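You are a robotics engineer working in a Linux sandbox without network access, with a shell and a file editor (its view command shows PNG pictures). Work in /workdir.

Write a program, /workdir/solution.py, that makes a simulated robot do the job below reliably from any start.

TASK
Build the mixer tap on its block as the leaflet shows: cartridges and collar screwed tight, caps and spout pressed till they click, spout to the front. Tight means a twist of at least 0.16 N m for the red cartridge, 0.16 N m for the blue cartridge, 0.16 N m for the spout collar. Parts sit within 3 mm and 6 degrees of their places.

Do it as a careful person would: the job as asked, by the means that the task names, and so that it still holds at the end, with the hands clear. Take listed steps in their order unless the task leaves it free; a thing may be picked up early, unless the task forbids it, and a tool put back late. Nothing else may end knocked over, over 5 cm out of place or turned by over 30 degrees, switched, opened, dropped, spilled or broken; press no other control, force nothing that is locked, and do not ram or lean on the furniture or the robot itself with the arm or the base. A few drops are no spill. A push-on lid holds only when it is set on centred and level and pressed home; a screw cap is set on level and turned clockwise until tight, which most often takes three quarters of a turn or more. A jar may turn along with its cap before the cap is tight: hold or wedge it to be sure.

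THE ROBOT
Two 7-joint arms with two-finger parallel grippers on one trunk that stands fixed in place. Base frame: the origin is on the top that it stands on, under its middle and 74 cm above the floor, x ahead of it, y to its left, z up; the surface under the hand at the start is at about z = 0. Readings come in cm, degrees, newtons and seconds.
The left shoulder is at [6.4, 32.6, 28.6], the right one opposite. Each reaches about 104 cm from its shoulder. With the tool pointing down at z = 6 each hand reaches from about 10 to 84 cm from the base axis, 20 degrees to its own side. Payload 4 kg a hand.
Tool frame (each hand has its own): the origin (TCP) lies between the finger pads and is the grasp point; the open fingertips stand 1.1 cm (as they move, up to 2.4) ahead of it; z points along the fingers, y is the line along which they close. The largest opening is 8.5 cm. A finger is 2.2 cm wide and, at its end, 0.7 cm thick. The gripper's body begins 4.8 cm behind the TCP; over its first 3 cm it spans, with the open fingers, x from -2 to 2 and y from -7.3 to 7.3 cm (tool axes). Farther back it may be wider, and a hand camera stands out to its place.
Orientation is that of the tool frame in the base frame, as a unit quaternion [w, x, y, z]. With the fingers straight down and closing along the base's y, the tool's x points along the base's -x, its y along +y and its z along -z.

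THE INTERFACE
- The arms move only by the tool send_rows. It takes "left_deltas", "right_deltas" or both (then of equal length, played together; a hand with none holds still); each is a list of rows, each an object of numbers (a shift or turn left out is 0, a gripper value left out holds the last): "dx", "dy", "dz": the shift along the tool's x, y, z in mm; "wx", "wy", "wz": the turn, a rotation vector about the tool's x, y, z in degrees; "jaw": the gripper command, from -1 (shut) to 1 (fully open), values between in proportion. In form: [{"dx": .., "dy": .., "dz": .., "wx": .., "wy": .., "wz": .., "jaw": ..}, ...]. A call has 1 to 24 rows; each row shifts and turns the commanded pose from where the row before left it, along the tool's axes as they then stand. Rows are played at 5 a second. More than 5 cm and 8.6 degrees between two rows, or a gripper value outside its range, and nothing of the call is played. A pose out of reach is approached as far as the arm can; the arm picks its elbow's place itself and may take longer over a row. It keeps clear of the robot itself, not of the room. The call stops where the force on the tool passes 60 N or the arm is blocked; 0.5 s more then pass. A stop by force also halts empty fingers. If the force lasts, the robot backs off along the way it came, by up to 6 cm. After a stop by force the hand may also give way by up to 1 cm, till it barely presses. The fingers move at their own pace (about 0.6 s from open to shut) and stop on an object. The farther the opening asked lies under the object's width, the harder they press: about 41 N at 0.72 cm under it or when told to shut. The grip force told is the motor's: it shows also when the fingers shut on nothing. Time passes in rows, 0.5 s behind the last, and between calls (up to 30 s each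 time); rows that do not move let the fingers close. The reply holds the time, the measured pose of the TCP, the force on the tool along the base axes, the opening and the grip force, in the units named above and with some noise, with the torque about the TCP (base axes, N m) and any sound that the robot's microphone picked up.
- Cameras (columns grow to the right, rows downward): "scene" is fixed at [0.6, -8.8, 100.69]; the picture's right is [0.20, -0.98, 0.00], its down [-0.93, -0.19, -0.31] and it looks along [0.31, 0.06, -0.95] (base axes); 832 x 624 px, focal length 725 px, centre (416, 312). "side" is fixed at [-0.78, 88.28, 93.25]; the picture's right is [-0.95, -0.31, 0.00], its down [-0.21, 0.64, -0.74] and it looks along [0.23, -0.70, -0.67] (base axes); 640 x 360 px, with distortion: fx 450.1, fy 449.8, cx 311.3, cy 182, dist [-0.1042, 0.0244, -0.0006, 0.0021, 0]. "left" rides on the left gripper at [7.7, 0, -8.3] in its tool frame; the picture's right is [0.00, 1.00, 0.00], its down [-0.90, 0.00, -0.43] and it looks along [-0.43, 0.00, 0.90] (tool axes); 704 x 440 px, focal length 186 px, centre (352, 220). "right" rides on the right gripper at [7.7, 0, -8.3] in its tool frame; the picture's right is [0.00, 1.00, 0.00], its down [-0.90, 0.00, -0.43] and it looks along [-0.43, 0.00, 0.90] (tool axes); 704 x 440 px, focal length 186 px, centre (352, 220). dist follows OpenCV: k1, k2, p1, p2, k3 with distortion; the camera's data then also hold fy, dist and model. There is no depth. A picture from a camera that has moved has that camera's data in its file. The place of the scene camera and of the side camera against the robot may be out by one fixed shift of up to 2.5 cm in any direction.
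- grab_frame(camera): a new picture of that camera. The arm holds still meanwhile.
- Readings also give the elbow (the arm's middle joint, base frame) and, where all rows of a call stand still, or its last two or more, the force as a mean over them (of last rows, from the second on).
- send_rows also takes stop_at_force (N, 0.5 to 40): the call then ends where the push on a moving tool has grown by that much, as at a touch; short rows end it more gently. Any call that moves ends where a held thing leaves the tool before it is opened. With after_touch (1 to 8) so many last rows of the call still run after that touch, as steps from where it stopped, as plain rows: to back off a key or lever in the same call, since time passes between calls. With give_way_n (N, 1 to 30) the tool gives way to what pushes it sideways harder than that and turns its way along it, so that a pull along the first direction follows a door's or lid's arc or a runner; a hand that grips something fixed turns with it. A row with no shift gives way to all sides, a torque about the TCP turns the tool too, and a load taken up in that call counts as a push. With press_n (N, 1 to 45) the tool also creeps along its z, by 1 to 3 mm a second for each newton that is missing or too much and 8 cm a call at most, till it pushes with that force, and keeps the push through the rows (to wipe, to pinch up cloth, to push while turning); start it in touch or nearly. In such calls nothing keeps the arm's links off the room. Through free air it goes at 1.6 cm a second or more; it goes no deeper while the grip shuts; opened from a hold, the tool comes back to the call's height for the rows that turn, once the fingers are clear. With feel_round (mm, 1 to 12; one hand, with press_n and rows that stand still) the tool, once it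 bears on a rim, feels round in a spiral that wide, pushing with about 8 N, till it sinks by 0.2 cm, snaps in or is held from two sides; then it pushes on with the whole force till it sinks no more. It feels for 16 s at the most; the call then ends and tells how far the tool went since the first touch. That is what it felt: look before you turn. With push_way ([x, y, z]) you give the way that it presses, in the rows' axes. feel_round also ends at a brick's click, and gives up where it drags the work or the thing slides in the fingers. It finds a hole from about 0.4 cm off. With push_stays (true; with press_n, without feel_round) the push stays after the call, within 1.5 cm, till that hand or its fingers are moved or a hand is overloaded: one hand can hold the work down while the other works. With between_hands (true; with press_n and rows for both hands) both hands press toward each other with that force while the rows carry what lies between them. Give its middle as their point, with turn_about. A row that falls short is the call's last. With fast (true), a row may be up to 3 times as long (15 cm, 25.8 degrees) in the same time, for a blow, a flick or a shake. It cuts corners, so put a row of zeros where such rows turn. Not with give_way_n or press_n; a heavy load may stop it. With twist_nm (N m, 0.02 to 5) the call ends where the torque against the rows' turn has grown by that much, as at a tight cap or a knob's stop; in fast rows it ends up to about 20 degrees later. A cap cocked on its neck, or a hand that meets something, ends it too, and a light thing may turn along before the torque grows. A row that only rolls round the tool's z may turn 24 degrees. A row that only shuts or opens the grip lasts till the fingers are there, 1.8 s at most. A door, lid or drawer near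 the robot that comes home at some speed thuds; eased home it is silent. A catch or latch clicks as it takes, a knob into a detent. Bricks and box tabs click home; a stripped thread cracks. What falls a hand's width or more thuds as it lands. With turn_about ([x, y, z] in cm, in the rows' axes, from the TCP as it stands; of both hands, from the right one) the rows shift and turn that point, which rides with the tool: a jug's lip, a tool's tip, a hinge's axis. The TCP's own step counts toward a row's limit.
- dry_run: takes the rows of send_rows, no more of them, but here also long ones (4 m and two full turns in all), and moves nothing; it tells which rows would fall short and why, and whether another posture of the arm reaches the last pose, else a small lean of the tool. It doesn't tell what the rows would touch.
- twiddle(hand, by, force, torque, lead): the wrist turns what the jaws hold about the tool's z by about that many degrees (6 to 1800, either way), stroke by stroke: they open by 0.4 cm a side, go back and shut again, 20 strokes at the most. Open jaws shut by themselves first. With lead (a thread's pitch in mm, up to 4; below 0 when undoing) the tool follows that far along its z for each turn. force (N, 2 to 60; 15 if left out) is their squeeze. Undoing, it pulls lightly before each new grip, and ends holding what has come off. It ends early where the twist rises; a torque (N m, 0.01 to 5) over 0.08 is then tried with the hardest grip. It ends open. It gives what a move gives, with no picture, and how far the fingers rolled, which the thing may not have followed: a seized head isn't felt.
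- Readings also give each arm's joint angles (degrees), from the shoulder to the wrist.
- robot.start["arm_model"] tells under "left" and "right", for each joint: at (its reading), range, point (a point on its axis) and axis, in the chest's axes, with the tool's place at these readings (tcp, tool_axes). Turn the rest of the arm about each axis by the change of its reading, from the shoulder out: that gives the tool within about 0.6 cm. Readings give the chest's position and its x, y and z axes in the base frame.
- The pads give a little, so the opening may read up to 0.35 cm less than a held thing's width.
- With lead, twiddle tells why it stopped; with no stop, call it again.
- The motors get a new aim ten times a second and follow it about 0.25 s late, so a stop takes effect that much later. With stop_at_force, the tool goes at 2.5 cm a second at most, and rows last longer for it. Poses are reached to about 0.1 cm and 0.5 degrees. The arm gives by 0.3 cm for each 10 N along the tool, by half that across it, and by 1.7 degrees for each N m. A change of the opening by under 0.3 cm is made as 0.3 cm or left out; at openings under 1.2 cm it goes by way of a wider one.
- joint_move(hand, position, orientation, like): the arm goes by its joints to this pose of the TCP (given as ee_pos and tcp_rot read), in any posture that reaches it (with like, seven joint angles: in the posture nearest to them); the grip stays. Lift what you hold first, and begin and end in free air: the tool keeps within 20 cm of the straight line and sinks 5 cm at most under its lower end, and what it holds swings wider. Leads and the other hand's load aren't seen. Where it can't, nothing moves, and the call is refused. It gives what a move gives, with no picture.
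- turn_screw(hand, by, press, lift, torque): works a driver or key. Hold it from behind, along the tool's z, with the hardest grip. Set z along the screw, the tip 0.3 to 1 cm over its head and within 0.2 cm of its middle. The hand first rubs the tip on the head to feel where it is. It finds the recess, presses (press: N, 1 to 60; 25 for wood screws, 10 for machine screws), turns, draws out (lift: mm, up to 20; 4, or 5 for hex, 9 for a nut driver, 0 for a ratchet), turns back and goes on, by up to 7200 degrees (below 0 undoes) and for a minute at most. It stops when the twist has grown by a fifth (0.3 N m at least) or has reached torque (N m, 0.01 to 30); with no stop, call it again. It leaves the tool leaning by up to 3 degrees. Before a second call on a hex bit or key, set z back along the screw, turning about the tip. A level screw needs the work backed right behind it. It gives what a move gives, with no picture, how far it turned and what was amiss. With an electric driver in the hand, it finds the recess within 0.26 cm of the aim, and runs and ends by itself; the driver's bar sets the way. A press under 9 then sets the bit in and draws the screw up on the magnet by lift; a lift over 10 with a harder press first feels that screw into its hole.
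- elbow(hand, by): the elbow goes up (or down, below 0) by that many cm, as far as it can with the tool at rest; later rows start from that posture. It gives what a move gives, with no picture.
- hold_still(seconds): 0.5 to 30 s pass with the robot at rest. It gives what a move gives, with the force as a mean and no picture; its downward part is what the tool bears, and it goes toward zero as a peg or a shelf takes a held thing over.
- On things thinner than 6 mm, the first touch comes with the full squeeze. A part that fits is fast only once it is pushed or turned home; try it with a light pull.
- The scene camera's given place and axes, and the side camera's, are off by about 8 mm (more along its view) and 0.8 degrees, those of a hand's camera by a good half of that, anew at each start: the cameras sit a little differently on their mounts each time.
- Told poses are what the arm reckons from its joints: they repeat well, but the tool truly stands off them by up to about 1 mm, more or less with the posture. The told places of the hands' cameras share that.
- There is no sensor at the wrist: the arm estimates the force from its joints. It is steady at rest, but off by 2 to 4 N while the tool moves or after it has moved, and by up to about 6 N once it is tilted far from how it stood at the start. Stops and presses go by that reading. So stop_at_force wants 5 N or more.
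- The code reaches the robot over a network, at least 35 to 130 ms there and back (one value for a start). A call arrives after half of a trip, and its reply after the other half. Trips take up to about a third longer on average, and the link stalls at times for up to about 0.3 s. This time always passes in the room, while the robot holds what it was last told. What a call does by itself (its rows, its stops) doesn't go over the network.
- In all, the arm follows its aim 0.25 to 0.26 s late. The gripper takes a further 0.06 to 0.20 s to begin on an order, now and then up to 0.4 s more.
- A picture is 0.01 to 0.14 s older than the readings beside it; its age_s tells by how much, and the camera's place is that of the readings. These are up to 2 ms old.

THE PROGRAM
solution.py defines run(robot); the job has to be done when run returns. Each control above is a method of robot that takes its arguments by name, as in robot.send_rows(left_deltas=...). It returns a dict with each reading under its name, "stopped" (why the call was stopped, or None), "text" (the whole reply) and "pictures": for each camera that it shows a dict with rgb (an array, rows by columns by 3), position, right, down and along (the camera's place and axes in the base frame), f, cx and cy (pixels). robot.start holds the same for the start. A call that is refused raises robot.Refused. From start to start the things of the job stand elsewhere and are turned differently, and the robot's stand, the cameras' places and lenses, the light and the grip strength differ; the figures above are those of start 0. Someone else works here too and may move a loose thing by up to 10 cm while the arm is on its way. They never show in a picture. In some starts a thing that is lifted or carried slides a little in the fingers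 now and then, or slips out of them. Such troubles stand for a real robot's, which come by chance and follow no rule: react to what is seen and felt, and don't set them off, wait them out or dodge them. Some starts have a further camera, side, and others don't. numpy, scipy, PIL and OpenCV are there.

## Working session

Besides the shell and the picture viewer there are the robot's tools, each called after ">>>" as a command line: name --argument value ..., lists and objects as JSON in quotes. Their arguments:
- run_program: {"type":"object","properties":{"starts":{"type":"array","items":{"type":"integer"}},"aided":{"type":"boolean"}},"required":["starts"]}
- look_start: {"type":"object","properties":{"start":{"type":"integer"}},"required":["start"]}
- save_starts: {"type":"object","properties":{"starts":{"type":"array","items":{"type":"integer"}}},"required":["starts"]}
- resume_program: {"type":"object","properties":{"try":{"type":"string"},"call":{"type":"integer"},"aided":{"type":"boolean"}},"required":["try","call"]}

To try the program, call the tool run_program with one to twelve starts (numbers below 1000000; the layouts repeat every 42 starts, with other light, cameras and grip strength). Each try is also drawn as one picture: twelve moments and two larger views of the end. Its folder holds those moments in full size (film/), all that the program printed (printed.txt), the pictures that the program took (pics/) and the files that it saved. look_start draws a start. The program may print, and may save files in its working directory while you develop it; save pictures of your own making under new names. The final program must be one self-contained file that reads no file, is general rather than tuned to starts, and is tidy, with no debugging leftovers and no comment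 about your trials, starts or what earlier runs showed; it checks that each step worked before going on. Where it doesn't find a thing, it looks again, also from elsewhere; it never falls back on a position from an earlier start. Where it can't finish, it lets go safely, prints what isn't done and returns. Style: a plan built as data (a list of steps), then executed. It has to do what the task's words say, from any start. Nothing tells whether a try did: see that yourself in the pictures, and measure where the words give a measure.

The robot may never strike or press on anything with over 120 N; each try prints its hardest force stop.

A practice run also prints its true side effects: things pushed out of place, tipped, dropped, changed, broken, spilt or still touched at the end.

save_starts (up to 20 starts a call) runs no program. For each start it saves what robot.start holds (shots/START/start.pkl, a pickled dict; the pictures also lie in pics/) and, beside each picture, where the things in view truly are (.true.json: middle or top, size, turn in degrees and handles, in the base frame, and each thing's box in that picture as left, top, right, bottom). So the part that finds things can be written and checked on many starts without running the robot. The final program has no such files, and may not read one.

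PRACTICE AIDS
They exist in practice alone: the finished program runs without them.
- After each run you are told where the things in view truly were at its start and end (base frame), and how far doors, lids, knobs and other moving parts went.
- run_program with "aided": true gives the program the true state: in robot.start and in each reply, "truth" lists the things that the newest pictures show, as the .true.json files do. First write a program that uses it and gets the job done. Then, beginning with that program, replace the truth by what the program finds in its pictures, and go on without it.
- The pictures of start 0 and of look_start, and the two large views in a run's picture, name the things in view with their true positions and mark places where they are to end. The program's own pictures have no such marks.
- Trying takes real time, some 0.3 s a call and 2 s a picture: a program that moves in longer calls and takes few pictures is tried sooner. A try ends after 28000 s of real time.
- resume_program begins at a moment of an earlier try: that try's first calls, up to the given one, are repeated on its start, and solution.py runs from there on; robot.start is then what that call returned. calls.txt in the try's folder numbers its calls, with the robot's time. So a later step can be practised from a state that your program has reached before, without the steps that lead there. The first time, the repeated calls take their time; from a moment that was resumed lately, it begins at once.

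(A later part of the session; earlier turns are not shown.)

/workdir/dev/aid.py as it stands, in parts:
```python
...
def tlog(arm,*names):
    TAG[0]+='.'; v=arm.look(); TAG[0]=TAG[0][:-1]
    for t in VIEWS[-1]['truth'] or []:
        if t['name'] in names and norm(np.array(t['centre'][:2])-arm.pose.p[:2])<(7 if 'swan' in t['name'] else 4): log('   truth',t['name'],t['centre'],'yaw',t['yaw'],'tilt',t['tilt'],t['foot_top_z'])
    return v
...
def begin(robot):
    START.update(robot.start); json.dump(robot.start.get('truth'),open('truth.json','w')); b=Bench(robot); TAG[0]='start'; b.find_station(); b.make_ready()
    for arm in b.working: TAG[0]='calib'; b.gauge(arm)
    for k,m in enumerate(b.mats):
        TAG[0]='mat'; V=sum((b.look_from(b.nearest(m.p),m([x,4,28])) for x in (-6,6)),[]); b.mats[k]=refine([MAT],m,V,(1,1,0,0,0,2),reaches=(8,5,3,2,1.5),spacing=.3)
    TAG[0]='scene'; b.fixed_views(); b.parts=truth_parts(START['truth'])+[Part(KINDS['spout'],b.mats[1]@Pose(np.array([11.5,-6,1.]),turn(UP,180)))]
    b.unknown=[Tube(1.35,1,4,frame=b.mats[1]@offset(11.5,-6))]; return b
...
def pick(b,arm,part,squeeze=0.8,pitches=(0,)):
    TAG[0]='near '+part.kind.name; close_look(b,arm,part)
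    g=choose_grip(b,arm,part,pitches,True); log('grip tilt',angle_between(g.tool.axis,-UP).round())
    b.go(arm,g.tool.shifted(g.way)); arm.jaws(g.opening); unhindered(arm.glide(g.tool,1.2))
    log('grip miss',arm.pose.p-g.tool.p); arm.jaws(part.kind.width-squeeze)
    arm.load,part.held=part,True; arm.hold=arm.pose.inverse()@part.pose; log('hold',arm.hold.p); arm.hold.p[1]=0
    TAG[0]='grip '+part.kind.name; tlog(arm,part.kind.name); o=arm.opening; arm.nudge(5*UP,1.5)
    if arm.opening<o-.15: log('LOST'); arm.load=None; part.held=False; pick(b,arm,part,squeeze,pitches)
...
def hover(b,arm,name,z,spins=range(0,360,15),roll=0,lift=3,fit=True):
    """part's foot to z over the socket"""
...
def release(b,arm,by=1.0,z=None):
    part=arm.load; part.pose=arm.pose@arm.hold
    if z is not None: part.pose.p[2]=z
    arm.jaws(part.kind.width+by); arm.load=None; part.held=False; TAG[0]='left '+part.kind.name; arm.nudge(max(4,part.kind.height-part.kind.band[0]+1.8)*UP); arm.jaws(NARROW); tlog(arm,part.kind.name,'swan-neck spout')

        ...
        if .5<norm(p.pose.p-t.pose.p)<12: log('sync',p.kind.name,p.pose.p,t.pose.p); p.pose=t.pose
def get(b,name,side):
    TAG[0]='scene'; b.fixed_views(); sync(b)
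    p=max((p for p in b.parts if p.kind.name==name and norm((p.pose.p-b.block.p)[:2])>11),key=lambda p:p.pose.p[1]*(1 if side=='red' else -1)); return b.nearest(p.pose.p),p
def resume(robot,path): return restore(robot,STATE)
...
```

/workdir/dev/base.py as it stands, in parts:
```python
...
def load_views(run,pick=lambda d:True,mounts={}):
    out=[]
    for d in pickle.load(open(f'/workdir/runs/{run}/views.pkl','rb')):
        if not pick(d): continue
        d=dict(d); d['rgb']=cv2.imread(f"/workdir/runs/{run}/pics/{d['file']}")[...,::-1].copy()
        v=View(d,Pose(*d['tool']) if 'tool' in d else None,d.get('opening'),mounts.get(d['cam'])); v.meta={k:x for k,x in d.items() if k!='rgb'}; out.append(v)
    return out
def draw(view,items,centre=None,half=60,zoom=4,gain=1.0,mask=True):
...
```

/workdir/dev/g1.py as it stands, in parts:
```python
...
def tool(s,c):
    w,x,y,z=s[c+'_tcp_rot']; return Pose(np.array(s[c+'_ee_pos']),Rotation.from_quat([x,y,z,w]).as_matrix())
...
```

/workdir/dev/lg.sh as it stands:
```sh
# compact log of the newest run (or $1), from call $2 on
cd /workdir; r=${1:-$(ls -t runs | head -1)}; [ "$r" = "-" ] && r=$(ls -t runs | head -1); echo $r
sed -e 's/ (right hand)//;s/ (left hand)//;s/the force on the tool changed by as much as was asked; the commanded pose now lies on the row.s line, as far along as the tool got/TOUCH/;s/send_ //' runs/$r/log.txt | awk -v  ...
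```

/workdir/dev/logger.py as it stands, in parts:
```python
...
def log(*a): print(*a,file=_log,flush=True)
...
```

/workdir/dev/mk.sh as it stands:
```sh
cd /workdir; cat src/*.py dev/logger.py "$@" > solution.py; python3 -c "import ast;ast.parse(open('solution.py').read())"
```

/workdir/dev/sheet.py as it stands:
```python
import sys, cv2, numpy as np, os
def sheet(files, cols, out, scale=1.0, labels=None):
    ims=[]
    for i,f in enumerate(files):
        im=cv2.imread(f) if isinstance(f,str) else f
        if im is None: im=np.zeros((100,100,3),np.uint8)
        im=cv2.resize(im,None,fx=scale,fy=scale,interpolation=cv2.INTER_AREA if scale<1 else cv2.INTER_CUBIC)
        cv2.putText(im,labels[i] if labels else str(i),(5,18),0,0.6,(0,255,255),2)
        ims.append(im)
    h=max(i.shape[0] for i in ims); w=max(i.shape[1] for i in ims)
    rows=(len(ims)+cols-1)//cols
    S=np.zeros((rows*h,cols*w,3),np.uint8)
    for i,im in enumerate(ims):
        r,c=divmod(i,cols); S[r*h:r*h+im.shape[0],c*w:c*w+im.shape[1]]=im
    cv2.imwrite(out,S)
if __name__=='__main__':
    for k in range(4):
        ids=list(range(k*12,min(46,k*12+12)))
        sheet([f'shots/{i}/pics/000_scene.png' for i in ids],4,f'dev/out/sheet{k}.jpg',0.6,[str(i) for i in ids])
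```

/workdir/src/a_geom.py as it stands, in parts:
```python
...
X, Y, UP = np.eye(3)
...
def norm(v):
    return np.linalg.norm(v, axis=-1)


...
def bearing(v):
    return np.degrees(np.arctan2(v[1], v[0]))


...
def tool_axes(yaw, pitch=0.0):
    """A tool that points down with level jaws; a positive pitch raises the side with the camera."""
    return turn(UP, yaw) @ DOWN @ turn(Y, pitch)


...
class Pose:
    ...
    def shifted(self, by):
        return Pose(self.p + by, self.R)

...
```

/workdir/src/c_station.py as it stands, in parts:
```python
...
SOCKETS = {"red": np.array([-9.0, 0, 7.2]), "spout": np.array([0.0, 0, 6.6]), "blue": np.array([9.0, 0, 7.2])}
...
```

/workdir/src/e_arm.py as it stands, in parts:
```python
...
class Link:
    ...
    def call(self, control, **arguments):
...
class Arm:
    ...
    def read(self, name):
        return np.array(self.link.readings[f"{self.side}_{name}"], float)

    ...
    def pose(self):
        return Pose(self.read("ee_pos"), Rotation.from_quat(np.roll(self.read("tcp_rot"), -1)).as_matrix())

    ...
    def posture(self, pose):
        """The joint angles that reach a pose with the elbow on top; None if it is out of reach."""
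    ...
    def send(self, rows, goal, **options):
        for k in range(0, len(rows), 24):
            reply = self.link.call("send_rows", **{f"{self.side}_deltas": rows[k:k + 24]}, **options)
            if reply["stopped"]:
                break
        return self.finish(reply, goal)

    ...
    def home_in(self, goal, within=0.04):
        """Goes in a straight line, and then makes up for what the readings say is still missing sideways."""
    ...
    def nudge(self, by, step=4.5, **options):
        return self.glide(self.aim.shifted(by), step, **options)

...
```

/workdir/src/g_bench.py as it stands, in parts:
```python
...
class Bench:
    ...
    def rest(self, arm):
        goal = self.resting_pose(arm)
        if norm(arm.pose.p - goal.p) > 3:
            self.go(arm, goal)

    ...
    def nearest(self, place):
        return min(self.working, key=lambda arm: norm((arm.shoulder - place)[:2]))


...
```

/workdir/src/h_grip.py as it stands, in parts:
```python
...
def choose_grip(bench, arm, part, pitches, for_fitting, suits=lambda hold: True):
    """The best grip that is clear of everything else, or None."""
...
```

>>> run_program --starts '[13,0]' --aided true

```text
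start 13: the program crashed; ended at 546 s after 295 calls; force stops 0; side effects: none; picture: runs/020_start13/film.png
truly, at the start (base frame, cm): mixer body middle [25.5, -5.9, 3.6], turned 146.0 degrees; inlet filter middle [17.6, 16.6, 1.6], turned -32.0 degrees; valve seal middle [26.0, 23.9, 1.5], turned -86.0 degrees; chrome shroud middle [34.5, 21.7, 3.8], turned 175.0 degrees; cross handle middle [42.0, 22.8, 1.9], turned 27.0 degrees; inlet filter middle [23.1, -38.5, 1.6], turned -101.0 degrees; valve seal middle [42.9, -22.8, 0.5], turned -141.0 degrees; chrome shroud middle [32.4, -38.2, 3.8], turned -70.0 degrees; cross handle middle [46.1, -37.7, 1.9], turned -6.0 degrees; spout seal middle [34.2, 34.0, 1.5], turned 41.0 degrees; spout bush middle [41.9, 16.2, 1.8], turned -68.0 degrees; red cartridge middle [27.7, 19.5, 4.0], turned 92.0 degrees; red index cap middle [20.3, 27.8, 1.7], turned 133.0 degrees; blue cartridge middle [31.5, -32.1, 4.0], turned 91.0 degrees; blue index cap middle [24.2, -43.3, 1.7], turned 91.0 degrees; spout collar middle [41.9, 30.0, 2.0], turned 92.0 degrees
truly, at the end (base frame, cm): mixer body middle [25.5, -5.9, 3.6], turned 146.0 degrees; inlet filter middle [32.9, -11.0, 4.7], turned -40.0 degrees; chrome shroud middle [34.5, 21.7, 3.8], turned 175.0 degrees; cross handle middle [42.0, 22.8, 1.9], turned 27.0 degrees; inlet filter middle [18.0, -0.8, 4.7], turned -29.0 degrees; valve seal middle [18.0, -0.8, 5.8], turned -99.0 degrees; chrome shroud middle [18.0, -0.9, 6.8], turned 86.0 degrees; cross handle middle [46.1, -37.7, 1.9], turned -6.0 degrees; spout seal middle [34.2, 34.0, 1.5], turned 41.0 degrees; spout bush middle [41.9, 16.2, 1.8], turned -68.0 degrees; red cartridge middle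 [32.9, -11.0, 9.3], turned 13.0 degrees; red index cap middle [20.3, 27.8, 1.7], turned 133.0 degrees; blue cartridge middle [18.0, -0.8, 9.3], turned 132.0 degrees; blue index cap middle [24.2, -43.3, 1.7], turned 91.0 degrees; spout collar middle [41.9, 30.0, 2.0], turned 92.0 degrees; swan-neck spout middle [41.3, -43.5, 9.6], turned -89.0 degrees
Traceback (most recent call last):
  File "solution.py", line 1170, in run
    arm,p=get(b,'cross handle','blue'); pick(b,arm,p); T=hover(b,arm,'blue',12.4,(0,90,180,270),lift=2); arm.home_in(T.shifted(.2*UP)); arm.nudge(-3*UP,.2,stop_at_force=7); tlog(arm,p.kind.name)
                                        ~~~~^^^^^^^^^
  File "solution.py", line 1102, in pick
    g=choose_grip(b,arm,part,pitches,True); log('grip tilt',angle_between(g.tool.axis,-UP).round())
                                                                          ^^^^^^
AttributeError: 'NoneType' object has no attribute 'tool'

start 0: the program crashed; ended at 372 s after 242 calls; force stops 0; side effects: none; picture: runs/020_start0/film.png
truly, at the start (base frame, cm): mixer body middle [27.3, -12.0, 3.6], turned -176.0 degrees; inlet filter middle [20.8, 23.4, 0.6], turned 156.0 degrees; valve seal middle [49.2, 21.9, 1.5], turned 45.0 degrees; chrome shroud middle [40.6, 28.2, 3.8], turned 54.0 degrees; cross handle middle [40.6, 17.4, 1.9], turned 2.0 degrees; inlet filter middle [24.2, -40.5, 1.6], turned 151.0 degrees; valve seal middle [41.7, -35.5, 1.5], turned 10.0 degrees; chrome shroud middle [25.8, -34.9, 3.8], turned 56.0 degrees; cross handle middle [42.7, -29.1, 1.9], turned 47.0 degrees; spout seal middle [25.5, 24.8, 1.5], turned -18.0 degrees; spout bush middle [33.8, 34.6, 0.8], turned 177.0 degrees; red cartridge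 middle [32.3, 18.4, 4.0], turned 84.0 degrees; red index cap middle [27.8, 31.5, 1.7], turned -113.0 degrees; blue cartridge middle [27.6, -29.4, 4.0], turned 84.0 degrees; blue index cap middle [19.1, -41.2, 1.7], turned -15.0 degrees; spout collar middle [47.8, 26.9, 2.0], turned 84.0 degrees
truly, at the end (base frame, cm): mixer body middle [27.4, -12.0, 3.6], turned -176.0 degrees; inlet filter middle [36.3, -11.4, 4.6], turned 116.0 degrees; valve seal middle [36.4, -11.3, 5.7], turned 30.0 degrees; chrome shroud middle [40.6, 28.2, 3.8], turned 54.0 degrees; cross handle middle [40.6, 17.4, 1.9], turned 2.0 degrees; inlet filter middle [18.4, -12.7, 4.6], turned -44.0 degrees; valve seal middle [18.4, -12.6, 5.7], turned 124.0 degrees; chrome shroud middle [25.8, -34.9, 3.8], turned 56.0 degrees; cross handle middle [42.7, -29.1, 1.9], turned 47.0 degrees; spout seal middle [25.5, 24.8, 1.5], turned -18.0 degrees; spout bush middle [33.8, 34.6, 0.8], turned 177.0 degrees; red cartridge middle [36.3, -11.3, 9.5], turned 51.0 degrees; red index cap middle [27.8, 31.5, 1.7], turned -113.0 degrees; blue cartridge middle [27.6, -29.4, 4.0], turned 84.0 degrees; blue index cap middle [19.1, -41.2, 1.7], turned -15.0 degrees; spout collar middle [47.8, 26.9, 2.0], turned 84.0 degrees
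Traceback (most recent call last):
  File "solution.py", line 1163, in run
    arm,p=get(b,'blue cartridge','blue'); pick(b,arm,p); T=hover(b,arm,'blue',7.0,roll=-40)
                                          ~~~~^^^^^^^^^
  File "solution.py", line 1102, in pick
    g=choose_grip(b,arm,part,pitches,True); log('grip tilt',angle_between(g.tool.axis,-UP).round())
                                                                          ^^^^^^
AttributeError: 'NoneType' object has no attribute 'tool'
```

```bash
cd /workdir; cat > dev/lm.sh <<'E'
sh dev/lg.sh $1 | sed -n "/${2:-MARK}/,/${3:-zzzz}/p" | grep -v "^[0-9]* pic\|^[0-9]* [lr] joint\|^[0-9]* [lr]  t .* [0-9]* $\|grip tilt\|^hold\|socket off\|grip miss" | sed 's/stopped in row//;s/stop_at_force/saf/' | cut -c1-330
E
sh dev/lm.sh 020_start13
```

```text
MARK
close red cartridge moved [0.05 0.05 0.  ] agree 0.31
   truth red cartridge [27.7, 19.6, 4.0] yaw 92.0 tilt 0 [1.0, 6.9]
   truth red cartridge [32.9, -10.9, 13.0] yaw -154.0 tilt 0 [10.0, 15.9]
in hand [0.01 0.02 3.46] was [0.   0.   3.46] tilt 0.7 agree 0.23
162 l {'saf': 7} t 284.6 [32.94, -11.01, 10.16] F [0.4, 0.8, 0.8] Tz -0.06 o 3.03 28  7: TOUCH
   truth red cartridge [32.9, -11.0, 9.7] yaw -154.0 tilt 0 [6.8, 12.7]
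164 l {'press_n': 6, 'twist_nm': 0.3} t 288.4 [32.92, -11.01, 10.13] F [0.3, 1.1, 5.0] Tz 0.09 o 3.03 28 
165 l {'press_n': 6, 'twist_nm': 0.3} t 291.1 [32.93, -10.99, 10.11] F [-0.2, 2.8, 8.1] Tz 0.1 o 3.03 27 
166 l {'press_n': 6, 'twist_nm': 0.3} t 293.5 [32.93, -11.0, 10.08] F [-1.4, 3.3, 5.7] Tz -0.04 o 3.03 27 
167 l {'press_n': 6, 'twist_nm': 0.3} t 296.4 [32.94, -11.01, 10.06] F [-1.3, 1.4, 3.0] Tz 0.08 o 3.0 27 
   truth red cartridge [32.9, -11.0, 9.6] yaw -82.0 tilt 0 [6.6, 12.5]
172 l {'press_n': 6, 'twist_nm': 0.3} t 305.2 [32.98, -11.04, 9.87] F [-2.2, -1.4, 3.5] Tz 0.07 o 3.0 27 
173 l {'press_n': 6, 'twist_nm': 0.3} t 307.7 [32.93, -11.06, 9.84] F [0.0, 0.3, 6.5] Tz 0.1 o 3.0 27 
174 l {'press_n': 6, 'twist_nm': 0.3} t 310.1 [32.89, -11.0, 9.78] F [-0.1, 3.5, 6.4] Tz 0.06 o 3.0 27 
   truth red cartridge [32.9, -11.0, 9.5] yaw 62.0 tilt 0 [6.6, 12.5]
179 l {'press_n': 6, 'twist_nm': 0.3} t 320.1 [32.94, -10.99, 9.54] F [-2.5, 3.1, 8.1] Tz 0.05 o 3.03 27 
180 l {'press_n': 6, 'twist_nm': 0.3} t 323.8 [32.92, -11.01, 9.52] F [-1.9, 1.7, 7.3] Tz 0.03 o 3.03 27 
181 l {'press_n': 6, 'twist_nm': 0.3} t 327.0 [32.91, -11.0, 9.54] F [0.4, 3.2, 4.9] Tz 0.07 o 3.03 27 
   truth red cartridge [32.9, -11.0, 9.4] yaw -156.0 tilt 0 [6.5, 12.4]
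186 l {'press_n': 6, 'twist_nm': 0.3} t 337.6 [32.91, -11.01, 9.55] F [-2.3, 3.9, 6.5] Tz 0.04 o 3.03 30 
187 l {'press_n': 6, 'twist_nm': 0.3} t 340.1 [32.93, -11.0, 9.54] F [-2.3, 1.6, 5.4] Tz 0.06 o 3.03 30 
   truth red cartridge [32.9, -11.0, 9.4] yaw 61.0 tilt 0 [6.4, 12.3]
   yaw (58.0, 6.4) tool -55.1 0.12
   yaw (55.0, 6.4) tool -58.2 0.16
   yaw (52.0, 6.4) tool -60.9 0.03
   yaw (49.0, 6.4) tool -64.2 0.14
   yaw (46.0, 6.4) tool -67.0 0.05
   yaw (43.0, 6.4) tool -69.9 -0.03
   yaw (40.0, 6.4) tool -73.0 0.0
   yaw (37.0, 6.4) tool -76.0 0.01
   yaw (34.0, 6.4) tool -79.2 0.01
   yaw (31.0, 6.4) tool -82.0 0.03
   yaw (28.0, 6.4) tool -85.1 0.06
   yaw (25.0, 6.4) tool -88.2 0.14
   yaw (22.0, 6.4) tool -91.0 0.11
   yaw (19.0, 6.4) tool -93.8 0.14
   yaw (16.0, 6.4) tool -97.0 0.14
   yaw (13.0, 6.4) tool -100.1 0.04
   truth red cartridge [32.9, -11.0, 9.3] yaw 13.0 tilt 0 [6.4, 12.3]
close blue cartridge moved [ 0.03 -0.07  0.  ] agree 0.36
   truth blue cartridge [31.5, -32.1, 4.0] yaw 91.0 tilt 0 [1.0, 6.9]
   truth blue cartridge [18.0, -0.9, 13.0] yaw 130.0 tilt 0 [10.1, 16.0]
in hand [-0.08  0.01  3.5 ] was [-0.02  0.    3.5 ] tilt 1.0 agree 0.36
249 r {'saf': 7} t 402.8 [18.07, -0.77, 10.22] F [1.2, -1.2, 2.5] Tz -0.13 o 3.03 28  6: TOUCH
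   truth blue cartridge [18.0, -0.8, 9.7] yaw 130.0 tilt 0 [6.8, 12.7]
251 r twidd {'by': 900, 'torque': 0.3, 'lead': 1.5} t 466.3 [18.1, -0.84, 9.88] F [1.3, 0.1, 1.2] Tz -0.03 o 4.53 0  fingers rolled: 900.0 strokes: 6
   truth blue cartridge [18.0, -0.8, 9.3] yaw -51.0 tilt 0 [6.4, 12.3]
253 r twidd {'by': 900, 'torque': 0.3, 'lead': 1.5} t 493.2 [18.11, -0.79, 9.79] F [2.7, 0.2, 0.6] Tz -0.07 o 4.53 0 the twist at the wrist rose to the torque asked for fingers rolled: 166.0 strokes: 3
   truth blue cartridge [18.0, -0.8, 9.3] yaw 132.0 tilt 0 [6.3, 12.2]
   truth blue cartridge [18.0, -0.8, 9.3] yaw 132.0 tilt 0 [6.3, 12.2]
MARK2
close chrome shroud moved [-0.02 -0.05  0.  ] agree 0.19
   truth chrome shroud [32.3, -38.3, 3.8] yaw -70.0 tilt 1 [1.0, 6.7]
   truth chrome shroud [18.1, -0.8, 16.1] yaw 86.0 tilt 1 [13.2, 18.9]
in hand [0.14 0.01 4.86] was [-0.02  0.    4.86] tilt 1.1 agree 0.31
280 r {'saf': 7} t 528.1 [18.06, -0.95, 8.83] F [-0.2, 0.1, 2.2] Tz -0.01 o 4.05 27 
   truth chrome shroud [18.0, -0.9, 6.8] yaw 86.0 tilt 1 [4.0, 9.6]
   truth chrome shroud [18.0, -0.9, 6.8] yaw 86.0 tilt 0 [4.0, 9.6]
close cross handle moved [ 0.03 -0.04  0.  ] agree 0.25
```

```bash
cd /workdir; python3 - <<'E'
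s=open('dev/aid.py').read()
s=s.replace("used.append(p); return","return").replace("return b.nearest(p.pose.p),p","return next(a for a in sorted(b.working,key=lambda a:norm(a.shoulder-p.pose.p)) if choose_grip(b,a,p,pitches,True) and a.posture(Pose(a.block(SOCKETS[sock or side])+1.5*UP,tool_axes(bearing(a.block(SOCKETS[sock or side])-a.shoulder)+180))) is not None),p").replace("def get(b,name,side):","def get(b,name,side,pitches=(0,),sock=None):")
open('dev/aid.py','w').write(s)
E
cat > dev/x.py <<'E'
def twid(b,arm,name,lead,torque=.3):
    for k in range(3):
        r=b.link.call('twiddle',hand=arm.side,by=1500,torque=torque,lead=lead); arm.aim=arm.pose; tlog(arm,name)
        if 'twist at' in r['text']: break
def run(robot):
    b=begin(robot); log('MARK'); P=range(-30,31,10)
    def cart():
        arm,p=get(b,'blue cartridge','blue'); pick(b,arm,p); T=hover(b,arm,'blue',7.0,roll=-40)
        arm.nudge(-2*UP,.2,stop_at_force=7); twid(b,arm,p.kind.name,1.5)
        if b.block.p[1]<-15:
            for t in (.3,.6,1,1.5,2.5): twid(b,arm,p.kind.name,1.5,t)
        release(b,arm,z=6.35)
    def shroud():
        arm,p=get(b,'chrome shroud','blue'); pick(b,arm,p); T=hover(b,arm,'blue',12.3,lift=1); arm.nudge(-9.5*UP,.5,stop_at_force=7); release(b,arm); arm.nudge(3*UP)
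    def handle():
        arm,p=get(b,'cross handle','red',sock='blue'); pick(b,arm,p); T=hover(b,arm,'blue',12.4,(0,90,180,270),lift=2); arm.home_in(T.shifted(.2*UP)); arm.nudge(-4*UP,.2,stop_at_force=7); tlog(arm,p.kind.name)
        for f in (10,25): arm.send([{}]*6,None,press_n=f); tlog(arm,p.kind.name)
        release(b,arm); top=p.pose.p[2]+1.8
        arm,p=get(b,'blue index cap','blue'); pick(b,arm,p); T=hover(b,arm,'blue',top+.2,lift=2); arm.home_in(T.shifted(.2*UP)); arm.nudge(-3*UP,.2,stop_at_force=7); tlog(arm,p.kind.name)
        for f in (10,20,30): arm.send([{}]*6,None,press_n=f); tlog(arm,p.kind.name)
        release(b,arm)
    def rings():
      for name,z in (('spout seal',4),('spout bush',5)):
        arm,p=get(b,name,'red',P,'spout'); pick(b,arm,p,.3,P); T=hover(b,arm,'spout',6.6-p.kind.band[0]+.1); arm.home_in(T); release(b,arm,.7,z)
    def collar():
        arm,p=get(b,'spout collar','red',sock='spout'); pick(b,arm,p); T=hover(b,arm,'spout',6.8,roll=-40)
        arm.nudge(-2.5*UP,.2,stop_at_force=7); tlog(arm,p.kind.name); twid(b,arm,p.kind.name,1.5); release(b,arm)
    def spout():
        arm,p=get(b,'spout','blue',sock='spout'); pick(b,arm,p); tlog(arm,'swan-neck spout'); T=hover(b,arm,'spout',8.3,(-90,),lift=2); arm.nudge(-6*UP,.3,stop_at_force=7); tlog(arm,'swan-neck spout')
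        for f in (10,20,30,40): arm.send([{}]*6,None,press_n=f); tlog(arm,'swan-neck spout')
        release(b,arm); b.rest(arm)
    for f in (cart,shroud,handle,rings,collar,spout):
        log('STAGE',f.__name__)
        try: f()
        except (StopIteration,ValueError,NoWay) as e:
            log('FAILED',repr(e))
            if any(a.load for a in b.arms): break
E
sh dev/mk.sh dev/aid.py dev/x.py
```

```text
(no output)
```

>>> run_program --starts '[13,2]' --aided true

```text
start 13: the program ran to its end; ended at 585 s after 225 calls; force stops 0; side effects: mixer spout is still touched; picture: runs/021_start13/film.png
truly, at the start (base frame, cm): mixer body middle [25.5, -5.9, 3.6], turned 146.0 degrees; inlet filter middle [17.6, 16.6, 1.6], turned -32.0 degrees; valve seal middle [26.0, 23.9, 1.5], turned -86.0 degrees; chrome shroud middle [34.5, 21.7, 3.8], turned 175.0 degrees; cross handle middle [42.0, 22.8, 1.9], turned 27.0 degrees; inlet filter middle [23.1, -38.5, 1.6], turned -101.0 degrees; valve seal middle [42.9, -22.8, 0.5], turned -141.0 degrees; chrome shroud middle [32.4, -38.2, 3.8], turned -70.0 degrees; cross handle middle [46.1, -37.7, 1.9], turned -6.0 degrees; spout seal middle [34.2, 34.0, 1.5], turned 41.0 degrees; spout bush middle [41.9, 16.2, 1.8], turned -68.0 degrees; red cartridge middle [27.7, 19.5, 4.0], turned 92.0 degrees; red index cap middle [20.3, 27.8, 1.7], turned 133.0 degrees; blue cartridge middle [31.5, -32.1, 4.0], turned 91.0 degrees; blue index cap middle [24.2, -43.3, 1.7], turned 91.0 degrees; spout collar middle [41.9, 30.0, 2.0], turned 92.0 degrees
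truly, at the end (base frame, cm): mixer body middle [25.4, -5.9, 3.6], turned 146.0 degrees; inlet filter middle [17.6, 16.6, 1.6], turned -32.0 degrees; valve seal middle [26.0, 23.9, 1.5], turned -86.0 degrees; chrome shroud middle [34.5, 21.7, 3.8], turned 175.0 degrees; cross handle middle [18.0, -0.8, 10.5], turned -35.0 degrees; inlet filter middle [23.1, -38.3, 1.6], turned -100.0 degrees; valve seal middle [42.9, -22.8, 0.5], turned -141.0 degrees; chrome shroud middle [18.0, -0.9, 6.8], turned 87.0 degrees; cross handle middle [46.0, -37.1, 1.9], turned -5.0 degrees; spout seal middle [25.5, -5.9, 4.5], turned -17.0 degrees; spout bush middle [25.5, -5.9, 7.0], turned -111.0 degrees; red cartridge middle [27.7, 19.5, 4.0], turned 92.0 degrees; red index cap middle [20.3, 27.8, 1.7], turned 133.0 degrees; blue cartridge middle [18.0, -0.8, 9.3], turned -62.0 degrees; blue index cap middle [24.3, -43.1, 1.7], turned 92.0 degrees; spout collar middle [25.7, -5.9, 7.5], turned -175.0 degrees

start 2: the program ran to its end; ended at 509 s after 220 calls; force stops 0; side effects: none; picture: runs/021_start2/film.png
truly, at the start (base frame, cm): mixer body middle [30.2, -19.6, 3.6], turned -15.0 degrees; inlet filter middle [31.3, 13.0, 1.6], turned -100.0 degrees; valve seal middle [19.1, 24.3, 0.5], turned -35.0 degrees; chrome shroud middle [33.3, 18.1, 3.8], turned -96.0 degrees; cross handle middle [38.2, 8.3, 1.9], turned -92.0 degrees; inlet filter middle [43.5, -45.9, 1.6], turned 153.0 degrees; valve seal middle [22.9, -42.8, 1.5], turned 176.0 degrees; chrome shroud middle [44.8, -38.8, 3.8], turned -16.0 degrees; cross handle middle [36.0, -45.1, 1.9], turned -21.0 degrees; spout seal middle [22.3, 6.7, 1.5], turned -138.0 degrees; spout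 bush middle [25.1, 13.3, 1.8], turned 41.0 degrees; red cartridge middle [30.2, 7.7, 4.0], turned 88.0 degrees; red index cap middle [23.0, 18.9, 1.7], turned 88.0 degrees; blue cartridge middle [27.5, -38.3, 4.0], turned 82.0 degrees; blue index cap middle [18.5, -48.1, 1.7], turned 82.0 degrees; spout collar middle [45.0, 17.2, 2.0], turned 88.0 degrees
truly, at the end (base frame, cm): mixer body middle [30.2, -19.6, 3.6], turned -15.0 degrees; inlet filter middle [31.3, 13.0, 1.6], turned -100.0 degrees; valve seal middle [19.1, 24.3, 0.5], turned -35.0 degrees; chrome shroud middle [33.3, 18.1, 3.8], turned -96.0 degrees; cross handle middle [44.2, 10.0, 1.9], turned -95.0 degrees; inlet filter middle [43.6, -45.4, 1.6], turned 154.0 degrees; valve seal middle [23.0, -42.6, 1.5], turned 177.0 degrees; chrome shroud middle [38.8, -22.0, 6.8], turned 14.0 degrees; cross handle middle [36.1, -44.8, 1.9], turned -20.0 degrees; spout seal middle [30.2, -19.6, 4.5], turned -145.0 degrees; spout bush middle [30.2, -19.6, 7.0], turned 35.0 degrees; red cartridge middle [30.2, 7.7, 4.0], turned 88.0 degrees; red index cap middle [23.0, 18.9, 1.7], turned 88.0 degrees; blue cartridge middle [27.5, -38.0, 4.0], turned 83.0 degrees; blue index cap middle [18.7, -48.0, 1.7], turned 83.0 degrees; spout collar middle [30.2, -19.6, 7.5], turned -145.0 degrees
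```

```bash
cd /workdir; sh dev/lm.sh 021_start13 | grep -v "^close"; echo; sh dev/lm.sh 021_start2 | grep -v "^close"
```

```text
MARK
STAGE cart
   truth blue cartridge [31.5, -32.1, 4.0] yaw 91.0 tilt 0 [1.0, 6.9]
   truth blue cartridge [18.0, -0.8, 13.0] yaw -64.0 tilt 0 [10.0, 16.0]
in hand [-0.09  0.02  3.46] was [-0.05  0.    3.46] tilt 1.0 agree 0.31
61 r {'saf': 7} t 125.2 [18.01, -0.76, 10.19] F [1.2, -2.0, 2.2] Tz -0.03 o 3.03 27  6: TOUCH
62 r twidd {'by': 1500, 'torque': 0.3, 'lead': 1.5} t 190.2 [18.1, -0.75, 9.85] F [1.8, -0.5, 1.8] Tz -0.01 o 4.53 0  fingers rolled: 970.0 strokes: 6
   truth blue cartridge [18.0, -0.8, 9.3] yaw 48.0 tilt 0 [6.4, 12.3]
64 r twidd {'by': 1500, 'torque': 0.3, 'lead': 1.5} t 215.9 [18.09, -0.79, 9.78] F [0.7, -0.5, 1.3] Tz -0.02 o 4.53 0 the twist at the wrist rose to the torque asked for fingers rolled: 95.0 strokes: 3
   truth blue cartridge [18.0, -0.8, 9.3] yaw -62.0 tilt 0 [6.3, 12.2]
   truth blue cartridge [18.0, -0.8, 9.3] yaw -62.0 tilt 0 [6.3, 12.2]
STAGE shroud
   truth chrome shroud [32.3, -38.2, 3.8] yaw -69.0 tilt 1 [1.0, 6.7]
   truth chrome shroud [18.0, -0.8, 16.2] yaw 87.0 tilt 1 [13.3, 19.0]
in hand [ 0.11 -0.    4.93] was [-0.01  0.    4.93] tilt 1.2 agree 0.32
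91 r {'saf': 7} t 251.6 [18.01, -0.95, 8.88] F [1.5, -0.9, 3.4] Tz -0.07 o 3.99 27  19: TOUCH
   truth chrome shroud [18.0, -0.9, 6.8] yaw 87.0 tilt 0 [4.0, 9.6]
STAGE handle
   truth cross handle [42.0, 22.9, 1.9] yaw 29.0 tilt 0 [1.0, 2.8]
   truth cross handle [18.1, -0.8, 15.3] yaw -35.0 tilt 0 [14.4, 16.2]
in hand [-0.03 -0.    2.64] was [0.01 0.   2.64] tilt 0.2 agree 0.3
123 l {'saf': 7} t 295.6 [18.04, -0.81, 12.22] F [0.9, 2.1, 2.5] Tz 0.09 o 3.36 30  18: TOUCH
   truth cross handle [18.0, -0.8, 10.5] yaw -35.0 tilt 0 [9.6, 11.4]
125 l {'press_n': 10} t 297.4 [18.04, -0.81, 12.21] F [0.3, 3.9, 9.4] Tz 0.07 o 3.36 29 
   truth cross handle [18.0, -0.8, 10.5] yaw -35.0 tilt 0 [9.6, 11.4]
127 l {'press_n': 25} t 299.2 [18.04, -0.82, 12.21] F [-0.8, 7.2, 23.5] Tz 0.08 o 3.36 30 
   truth cross handle [18.0, -0.8, 10.5] yaw -35.0 tilt 0 [9.6, 11.4]
   truth cross handle [18.0, -0.8, 10.5] yaw -35.0 tilt 0 [9.6, 11.4]
FAILED StopIteration()
STAGE rings
   truth spout seal [34.3, 33.9, 1.5] yaw 41.0 tilt 0 [1.0, 2.0]
   truth spout seal [25.4, -5.8, 9.8] yaw -19.0 tilt 0 [9.3, 10.4]
in hand [-0.01 -0.    2.79] was [-0.    0.    2.79] tilt 0.2 agree 0.33
   truth spout seal [25.5, -5.9, 4.5] yaw -17.0 tilt 0 [4.0, 5.0]
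   truth spout bush [41.9, 16.2, 1.8] yaw -68.0 tilt 1 [1.0, 2.6]
   truth spout bush [25.5, -5.9, 9.8] yaw -110.0 tilt 1 [9.0, 10.6]
in hand [-0.07 -0.01  3.1 ] was [-0.01  0.    3.1 ] tilt 0.4 agree 0.51
   truth spout bush [25.5, -5.9, 7.1] yaw -110.0 tilt 1 [6.3, 8.0]
STAGE collar
sync spout bush [25.49 -5.89  5.  ] [25.5 -5.9  6.3]
   truth spout collar [41.9, 30.0, 2.0] yaw 92.0 tilt 0 [1.0, 2.9]
   truth spout collar [25.4, -5.9, 10.7] yaw 70.0 tilt 0 [9.8, 11.7]
in hand [-0.07  0.01  2.6 ] was [-0.02  0.    2.6 ] tilt 0.8 agree 0.28
199 l {'saf': 7} t 374.9 [25.54, -5.96, 9.25] F [0.6, 3.3, 1.7] Tz 0.07 o 4.11 31  7: TOUCH
   truth spout collar [25.5, -5.9, 7.6] yaw 70.0 tilt 0 [6.7, 8.6]
201 l twidd {'by': 1500, 'torque': 0.3, 'lead': 1.5} t 440.0 [25.59, -5.79, 9.15] F [-2.0, 0.5, 1.1] Tz 0.04 o 6.21 0  fingers rolled: 970.0 strokes: 6
   truth spout collar [25.5, -5.8, 7.5] yaw -175.0 tilt 1 [6.5, 8.5]
203 l twidd {'by': 1500, 'torque': 0.3, 'lead': 1.5} t 499.6 [25.62, -5.84, 9.07] F [0.3, -0.7, -0.4] Tz 0.02 o 6.09 0  fingers rolled: 720.0 strokes: 5
   truth spout collar [25.5, -5.9, 7.5] yaw -175.0 tilt 0 [6.5, 8.5]
205 l twidd {'by': 1500, 'torque': 0.3, 'lead': 1.5} t 559.2 [25.8, -5.72, 9.15] F [0.1, 1.2, -1.1] Tz 0.03 o 6.09 0  fingers rolled: 720.0 strokes: 5
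   truth spout collar [25.7, -5.9, 7.5] yaw -175.0 tilt 2 [6.5, 8.5]
   truth spout collar [25.7, -5.9, 7.5] yaw -175.0 tilt 2 [6.5, 8.5]
STAGE spout
FAILED ValueError('min() iterable argument is empty')

MARK
STAGE cart
FAILED StopIteration()
STAGE shroud
   truth chrome shroud [44.8, -38.8, 3.8] yaw -16.0 tilt 0 [1.0, 6.6]
   truth chrome shroud [38.8, -21.9, 16.1] yaw 14.0 tilt 0 [13.3, 18.9]
in hand [0.15 0.01 4.88] was [0.02 0.   4.88] tilt 1.1 agree 0.29
66 r {'saf': 7} t 134.6 [38.81, -21.91, 8.85] F [1.8, -0.3, -0.8] Tz -0.02 o 4.07 31  19: TOUCH
   truth chrome shroud [38.8, -21.9, 6.8] yaw 14.0 tilt 0 [4.0, 9.6]
STAGE handle
in hand [0.06 0.   2.6 ] was [-0.01  0.    2.6 ] tilt 0.0 agree 0.0
94 l {'saf': 7} t 173.5 [38.9, -21.88, 11.96] F [-2.4, 0.8, 3.1] Tz 0.04 o 2.39 0  19: TOUCH
96 l {'press_n': 10} t 175.4 [38.93, -21.96, 11.98] F [-3.7, 1.7, 9.8] Tz -0.01 o 2.39 1 
98 l {'press_n': 25} t 177.3 [38.95, -21.94, 11.96] F [-7.0, 7.9, 25.3] Tz -0.02 o 2.48 3 
FAILED StopIteration()
STAGE rings
   truth spout seal [22.2, 6.7, 1.5] yaw -137.0 tilt 0 [1.0, 2.0]
   truth spout seal [30.2, -19.7, 9.9] yaw -149.0 tilt 0 [9.4, 10.4]
in hand [-0.03  0.01  2.77] was [-0.02  0.    2.77] tilt 0.0 agree 0.45
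   truth spout seal [30.2, -19.6, 4.5] yaw -145.0 tilt 0 [4.0, 5.0]
   truth spout bush [25.0, 13.3, 1.8] yaw 41.0 tilt 0 [1.0, 2.6]
   truth spout bush [30.2, -19.6, 9.9] yaw 30.0 tilt 0 [9.0, 10.7]
in hand [-0.03 -0.01  3.09] was [-0.01  0.    3.09] tilt 0.2 agree 0.44
   truth spout bush [30.2, -19.6, 7.1] yaw 36.0 tilt 1 [6.3, 7.9]
STAGE collar
sync spout bush [ 30.17 -19.58   5.  ] [ 30.2 -19.6   6.3]
   truth spout collar [45.0, 17.2, 2.0] yaw 88.0 tilt 0 [1.0, 2.9]
   truth spout collar [30.2, -19.6, 10.7] yaw 86.0 tilt 0 [9.8, 11.7]
in hand [ 0.09 -0.01  2.65] was [-0.01  0.    2.65] tilt 1.1 agree 0.33
171 l {'saf': 7} t 259.4 [30.14, -19.59, 9.28] F [-1.9, -1.8, 2.6] Tz 0.08 o 4.07 21  7: TOUCH
   truth spout collar [30.2, -19.6, 7.6] yaw 86.0 tilt 0 [6.6, 8.6]
173 l twidd {'by': 1500, 'torque': 0.3, 'lead': 1.5} t 324.4 [30.34, -19.62, 9.17] F [-1.4, 0.6, 0.0] Tz 0.07 o 6.07 0  fingers rolled: 960.0 strokes: 6
   truth spout collar [30.3, -19.6, 7.5] yaw -156.0 tilt 0 [6.6, 8.5]
175 l twidd {'by': 1500, 'torque': 0.3, 'lead': 1.5} t 383.8 [30.22, -19.62, 9.21] F [-0.4, -1.9, -2.3] Tz 0.1 o 6.07 0  fingers rolled: 710.0 strokes: 5
   truth spout collar [30.2, -19.7, 7.5] yaw -146.0 tilt 1 [6.5, 8.5]
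177 l twidd {'by': 1500, 'torque': 0.3, 'lead': 1.5} t 443.6 [30.23, -19.62, 9.18] F [-1.3, 0.7, -0.6] Tz 0.04 o 6.07 0  fingers rolled: 720.0 strokes: 5
   truth spout collar [30.2, -19.7, 7.5] yaw -146.0 tilt 1 [6.5, 8.5]
   truth spout collar [30.2, -19.7, 7.5] yaw -146.0 tilt 1 [6.5, 8.5]
STAGE spout
in hand [-0.18 -0.   13.21] was [-0.08  0.   13.21] tilt 0.5 agree 0.44
204 r {'saf': 7} t 491.4 [30.17, -19.39, 18.36] F [0.1, -0.2, -0.7] Tz -0.11 o 1.79 26  15: TOUCH
206 r {'press_n': 10} t 493.3 [30.2, -19.36, 18.36] F [-1.3, -1.0, 9.9] Tz -0.1 o 1.79 26 
208 r {'press_n': 20} t 495.3 [30.3, -19.28, 18.25] F [-1.5, -0.6, 18.0] Tz -0.11 o 1.79 27 
210 r {'press_n': 30} t 497.2 [30.29, -19.26, 16.94] F [-3.2, -0.1, 18.8] Tz -0.03 o 1.79 27  heard: snap
212 r {'press_n': 40} t 499.2 [30.3, -19.21, 15.62] F [-7.1, -0.4, 38.4] Tz -0.01 o 1.79 26 
```

```bash
cd /workdir; ls pics; sh dev/lg.sh 021_start13 | grep -A9 "pic over spout bush" | cut -c1-150; python3 - <<'E'
exec(open('/workdir/dev/base.py').read())
V=load_views('021_start13',lambda d:any(s in d['tag'] for s in ('over spout bush','left spout','over spout collar','near spout bush','near spout collar','grip spout')))
print([(v.meta['n'],v.meta['tag']) for v in V])
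ims=[]
for v in V:
    t=v.meta['tag']
    if 'seal' in t and 'left' not in t: continue
    c=np.array([41.9,16.2,1.8]) if 'near spout bush' in t else np.array([41.9,30,2]) if 'near spout collar' in t else np.array([25.5,-5.9,7.]) if 'left' in t else v.tool([0,0,3])
    ims.append((draw(v,[],c,40,4,1.3,False),f"{v.meta['n']} {t}"))
sheet([i for i,_ in ims][:15],5,'dev/out/a.jpg',1,[l for _,l in ims])
E
```

```text
173 pic over spout bush. 198_left.png
   truth spout bush [25.5, -5.9, 9.8] yaw -110.0 tilt 1 [9.0, 10.6]
in hand [-0.07 -0.01  3.1 ] was [-0.01  0.    3.1 ] tilt 0.4 agree 0.51
socket off [-0.04  0.    0.  ]
174 l  t 348.2 [25.51, -5.98, 9.76] F [1.4, 3.0, 0.7] Tz 0.02 o 2.37 21 
175 l  t 349.0 [25.51, -5.95, 9.43] F [-0.8, 3.2, 7.6] Tz 0.03 o 2.37 21 
176 l  t 350.4 [25.51, -5.94, 9.42] F [0.1, 1.5, 0.9] Tz 0.02 o 3.09 0 
177 l  t 351.1 [25.48, -5.97, 13.15] F [-0.7, 0.5, -0.8] Tz 0.01 o 3.09 0 
178 l  t 352.1 [25.48, -5.98, 13.12] F [-0.4, 2.8, -0.6] Tz 0.0 o 1.47 0 
179 pic left spout bush. 204_left.png
[(145, 'grip spout seal.'), (156, 'left spout seal.'), (159, 'near spout bush'), (163, 'near spout bush'), (168, 'grip spout bush.'), (173, 'over spout bush.'), (179, 'left spout bush.'), (183, 'near spout collar'), (185, 'near spout collar'), (192, 'grip spout collar.'), (197, 'over spout collar.'), (200, 'over spout collar.'), (202, 'over spout collar.'), (204, 'over spout collar.'), (206, 'over spout collar.'), (210, 'left spout collar.'), (223, 'grip spout.'), (225, 'grip spout.')]
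```

View /workdir/dev/out/a.jpg

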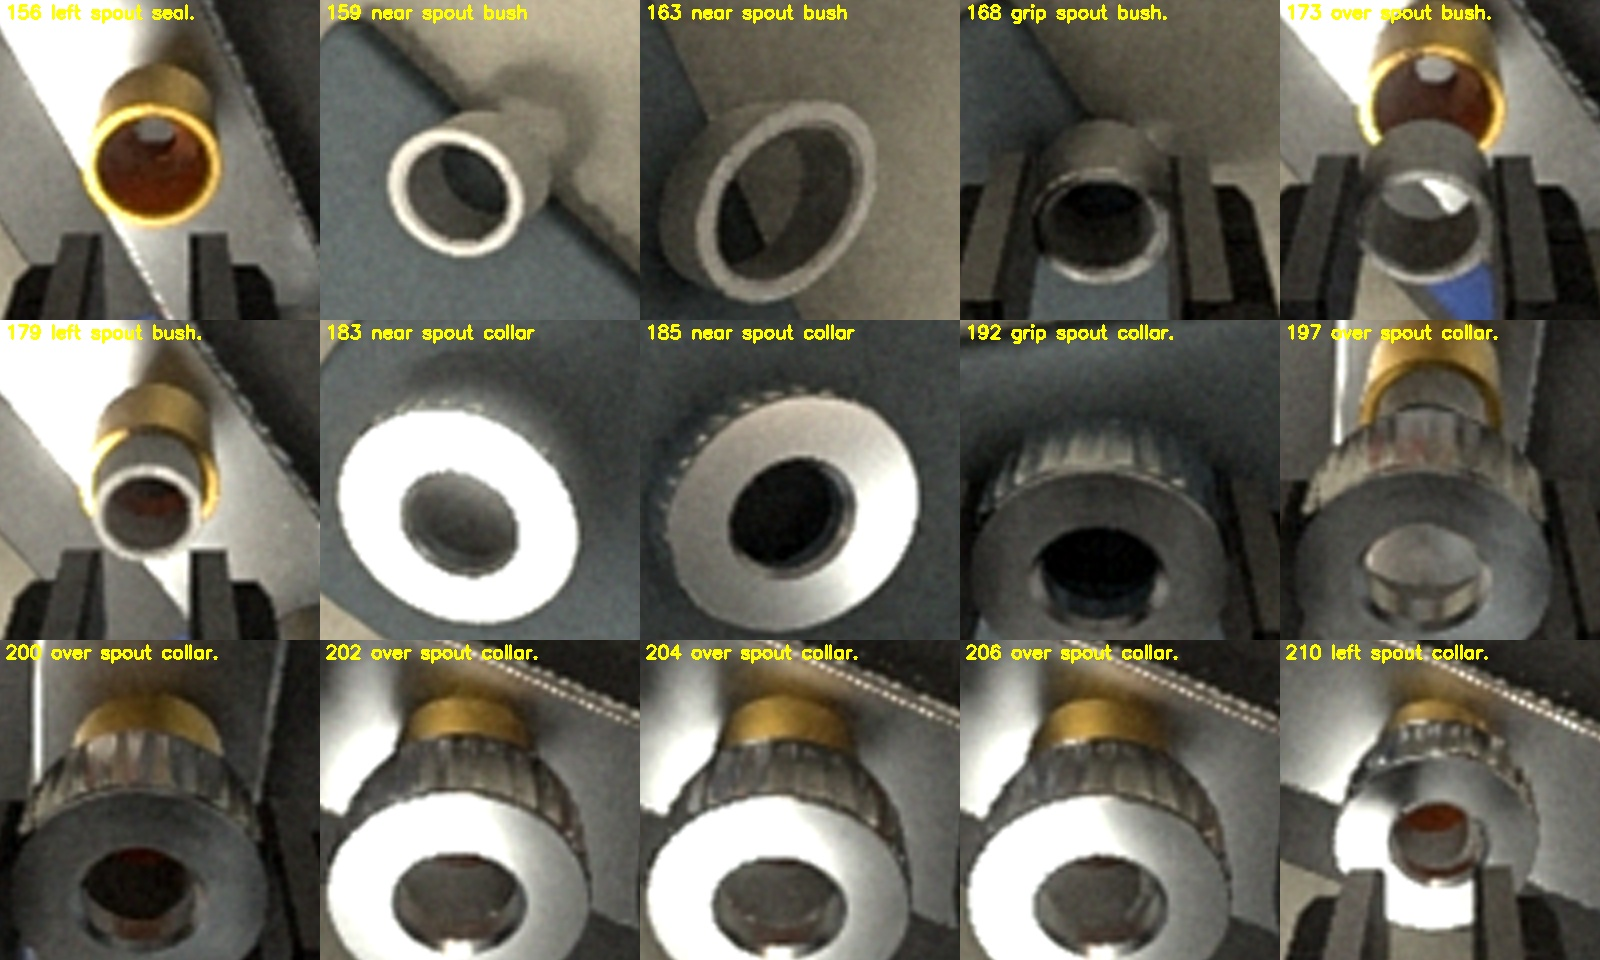

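```bash
cd /workdir; python3 -c "
import cv2
for f in ('l004','l006','l009','ls'): print(f,cv2.imread(f'dev/out/{f}.png').shape)
"; ls runs/004_start0/pics
```

```text
l004 (880, 1408, 3)
l006 (880, 1408, 3)
l009 (880, 1408, 3)
ls (920, 1440, 3)
000_left.json
000_left.png
000_right.json
000_right.png
000_scene.json
000_scene.png
000_side.json
000_side.png
002_scene.json
002_scene.png
004_right.json
004_right.png
006_right.json
006_right.png
009_right.json
009_right.png
```

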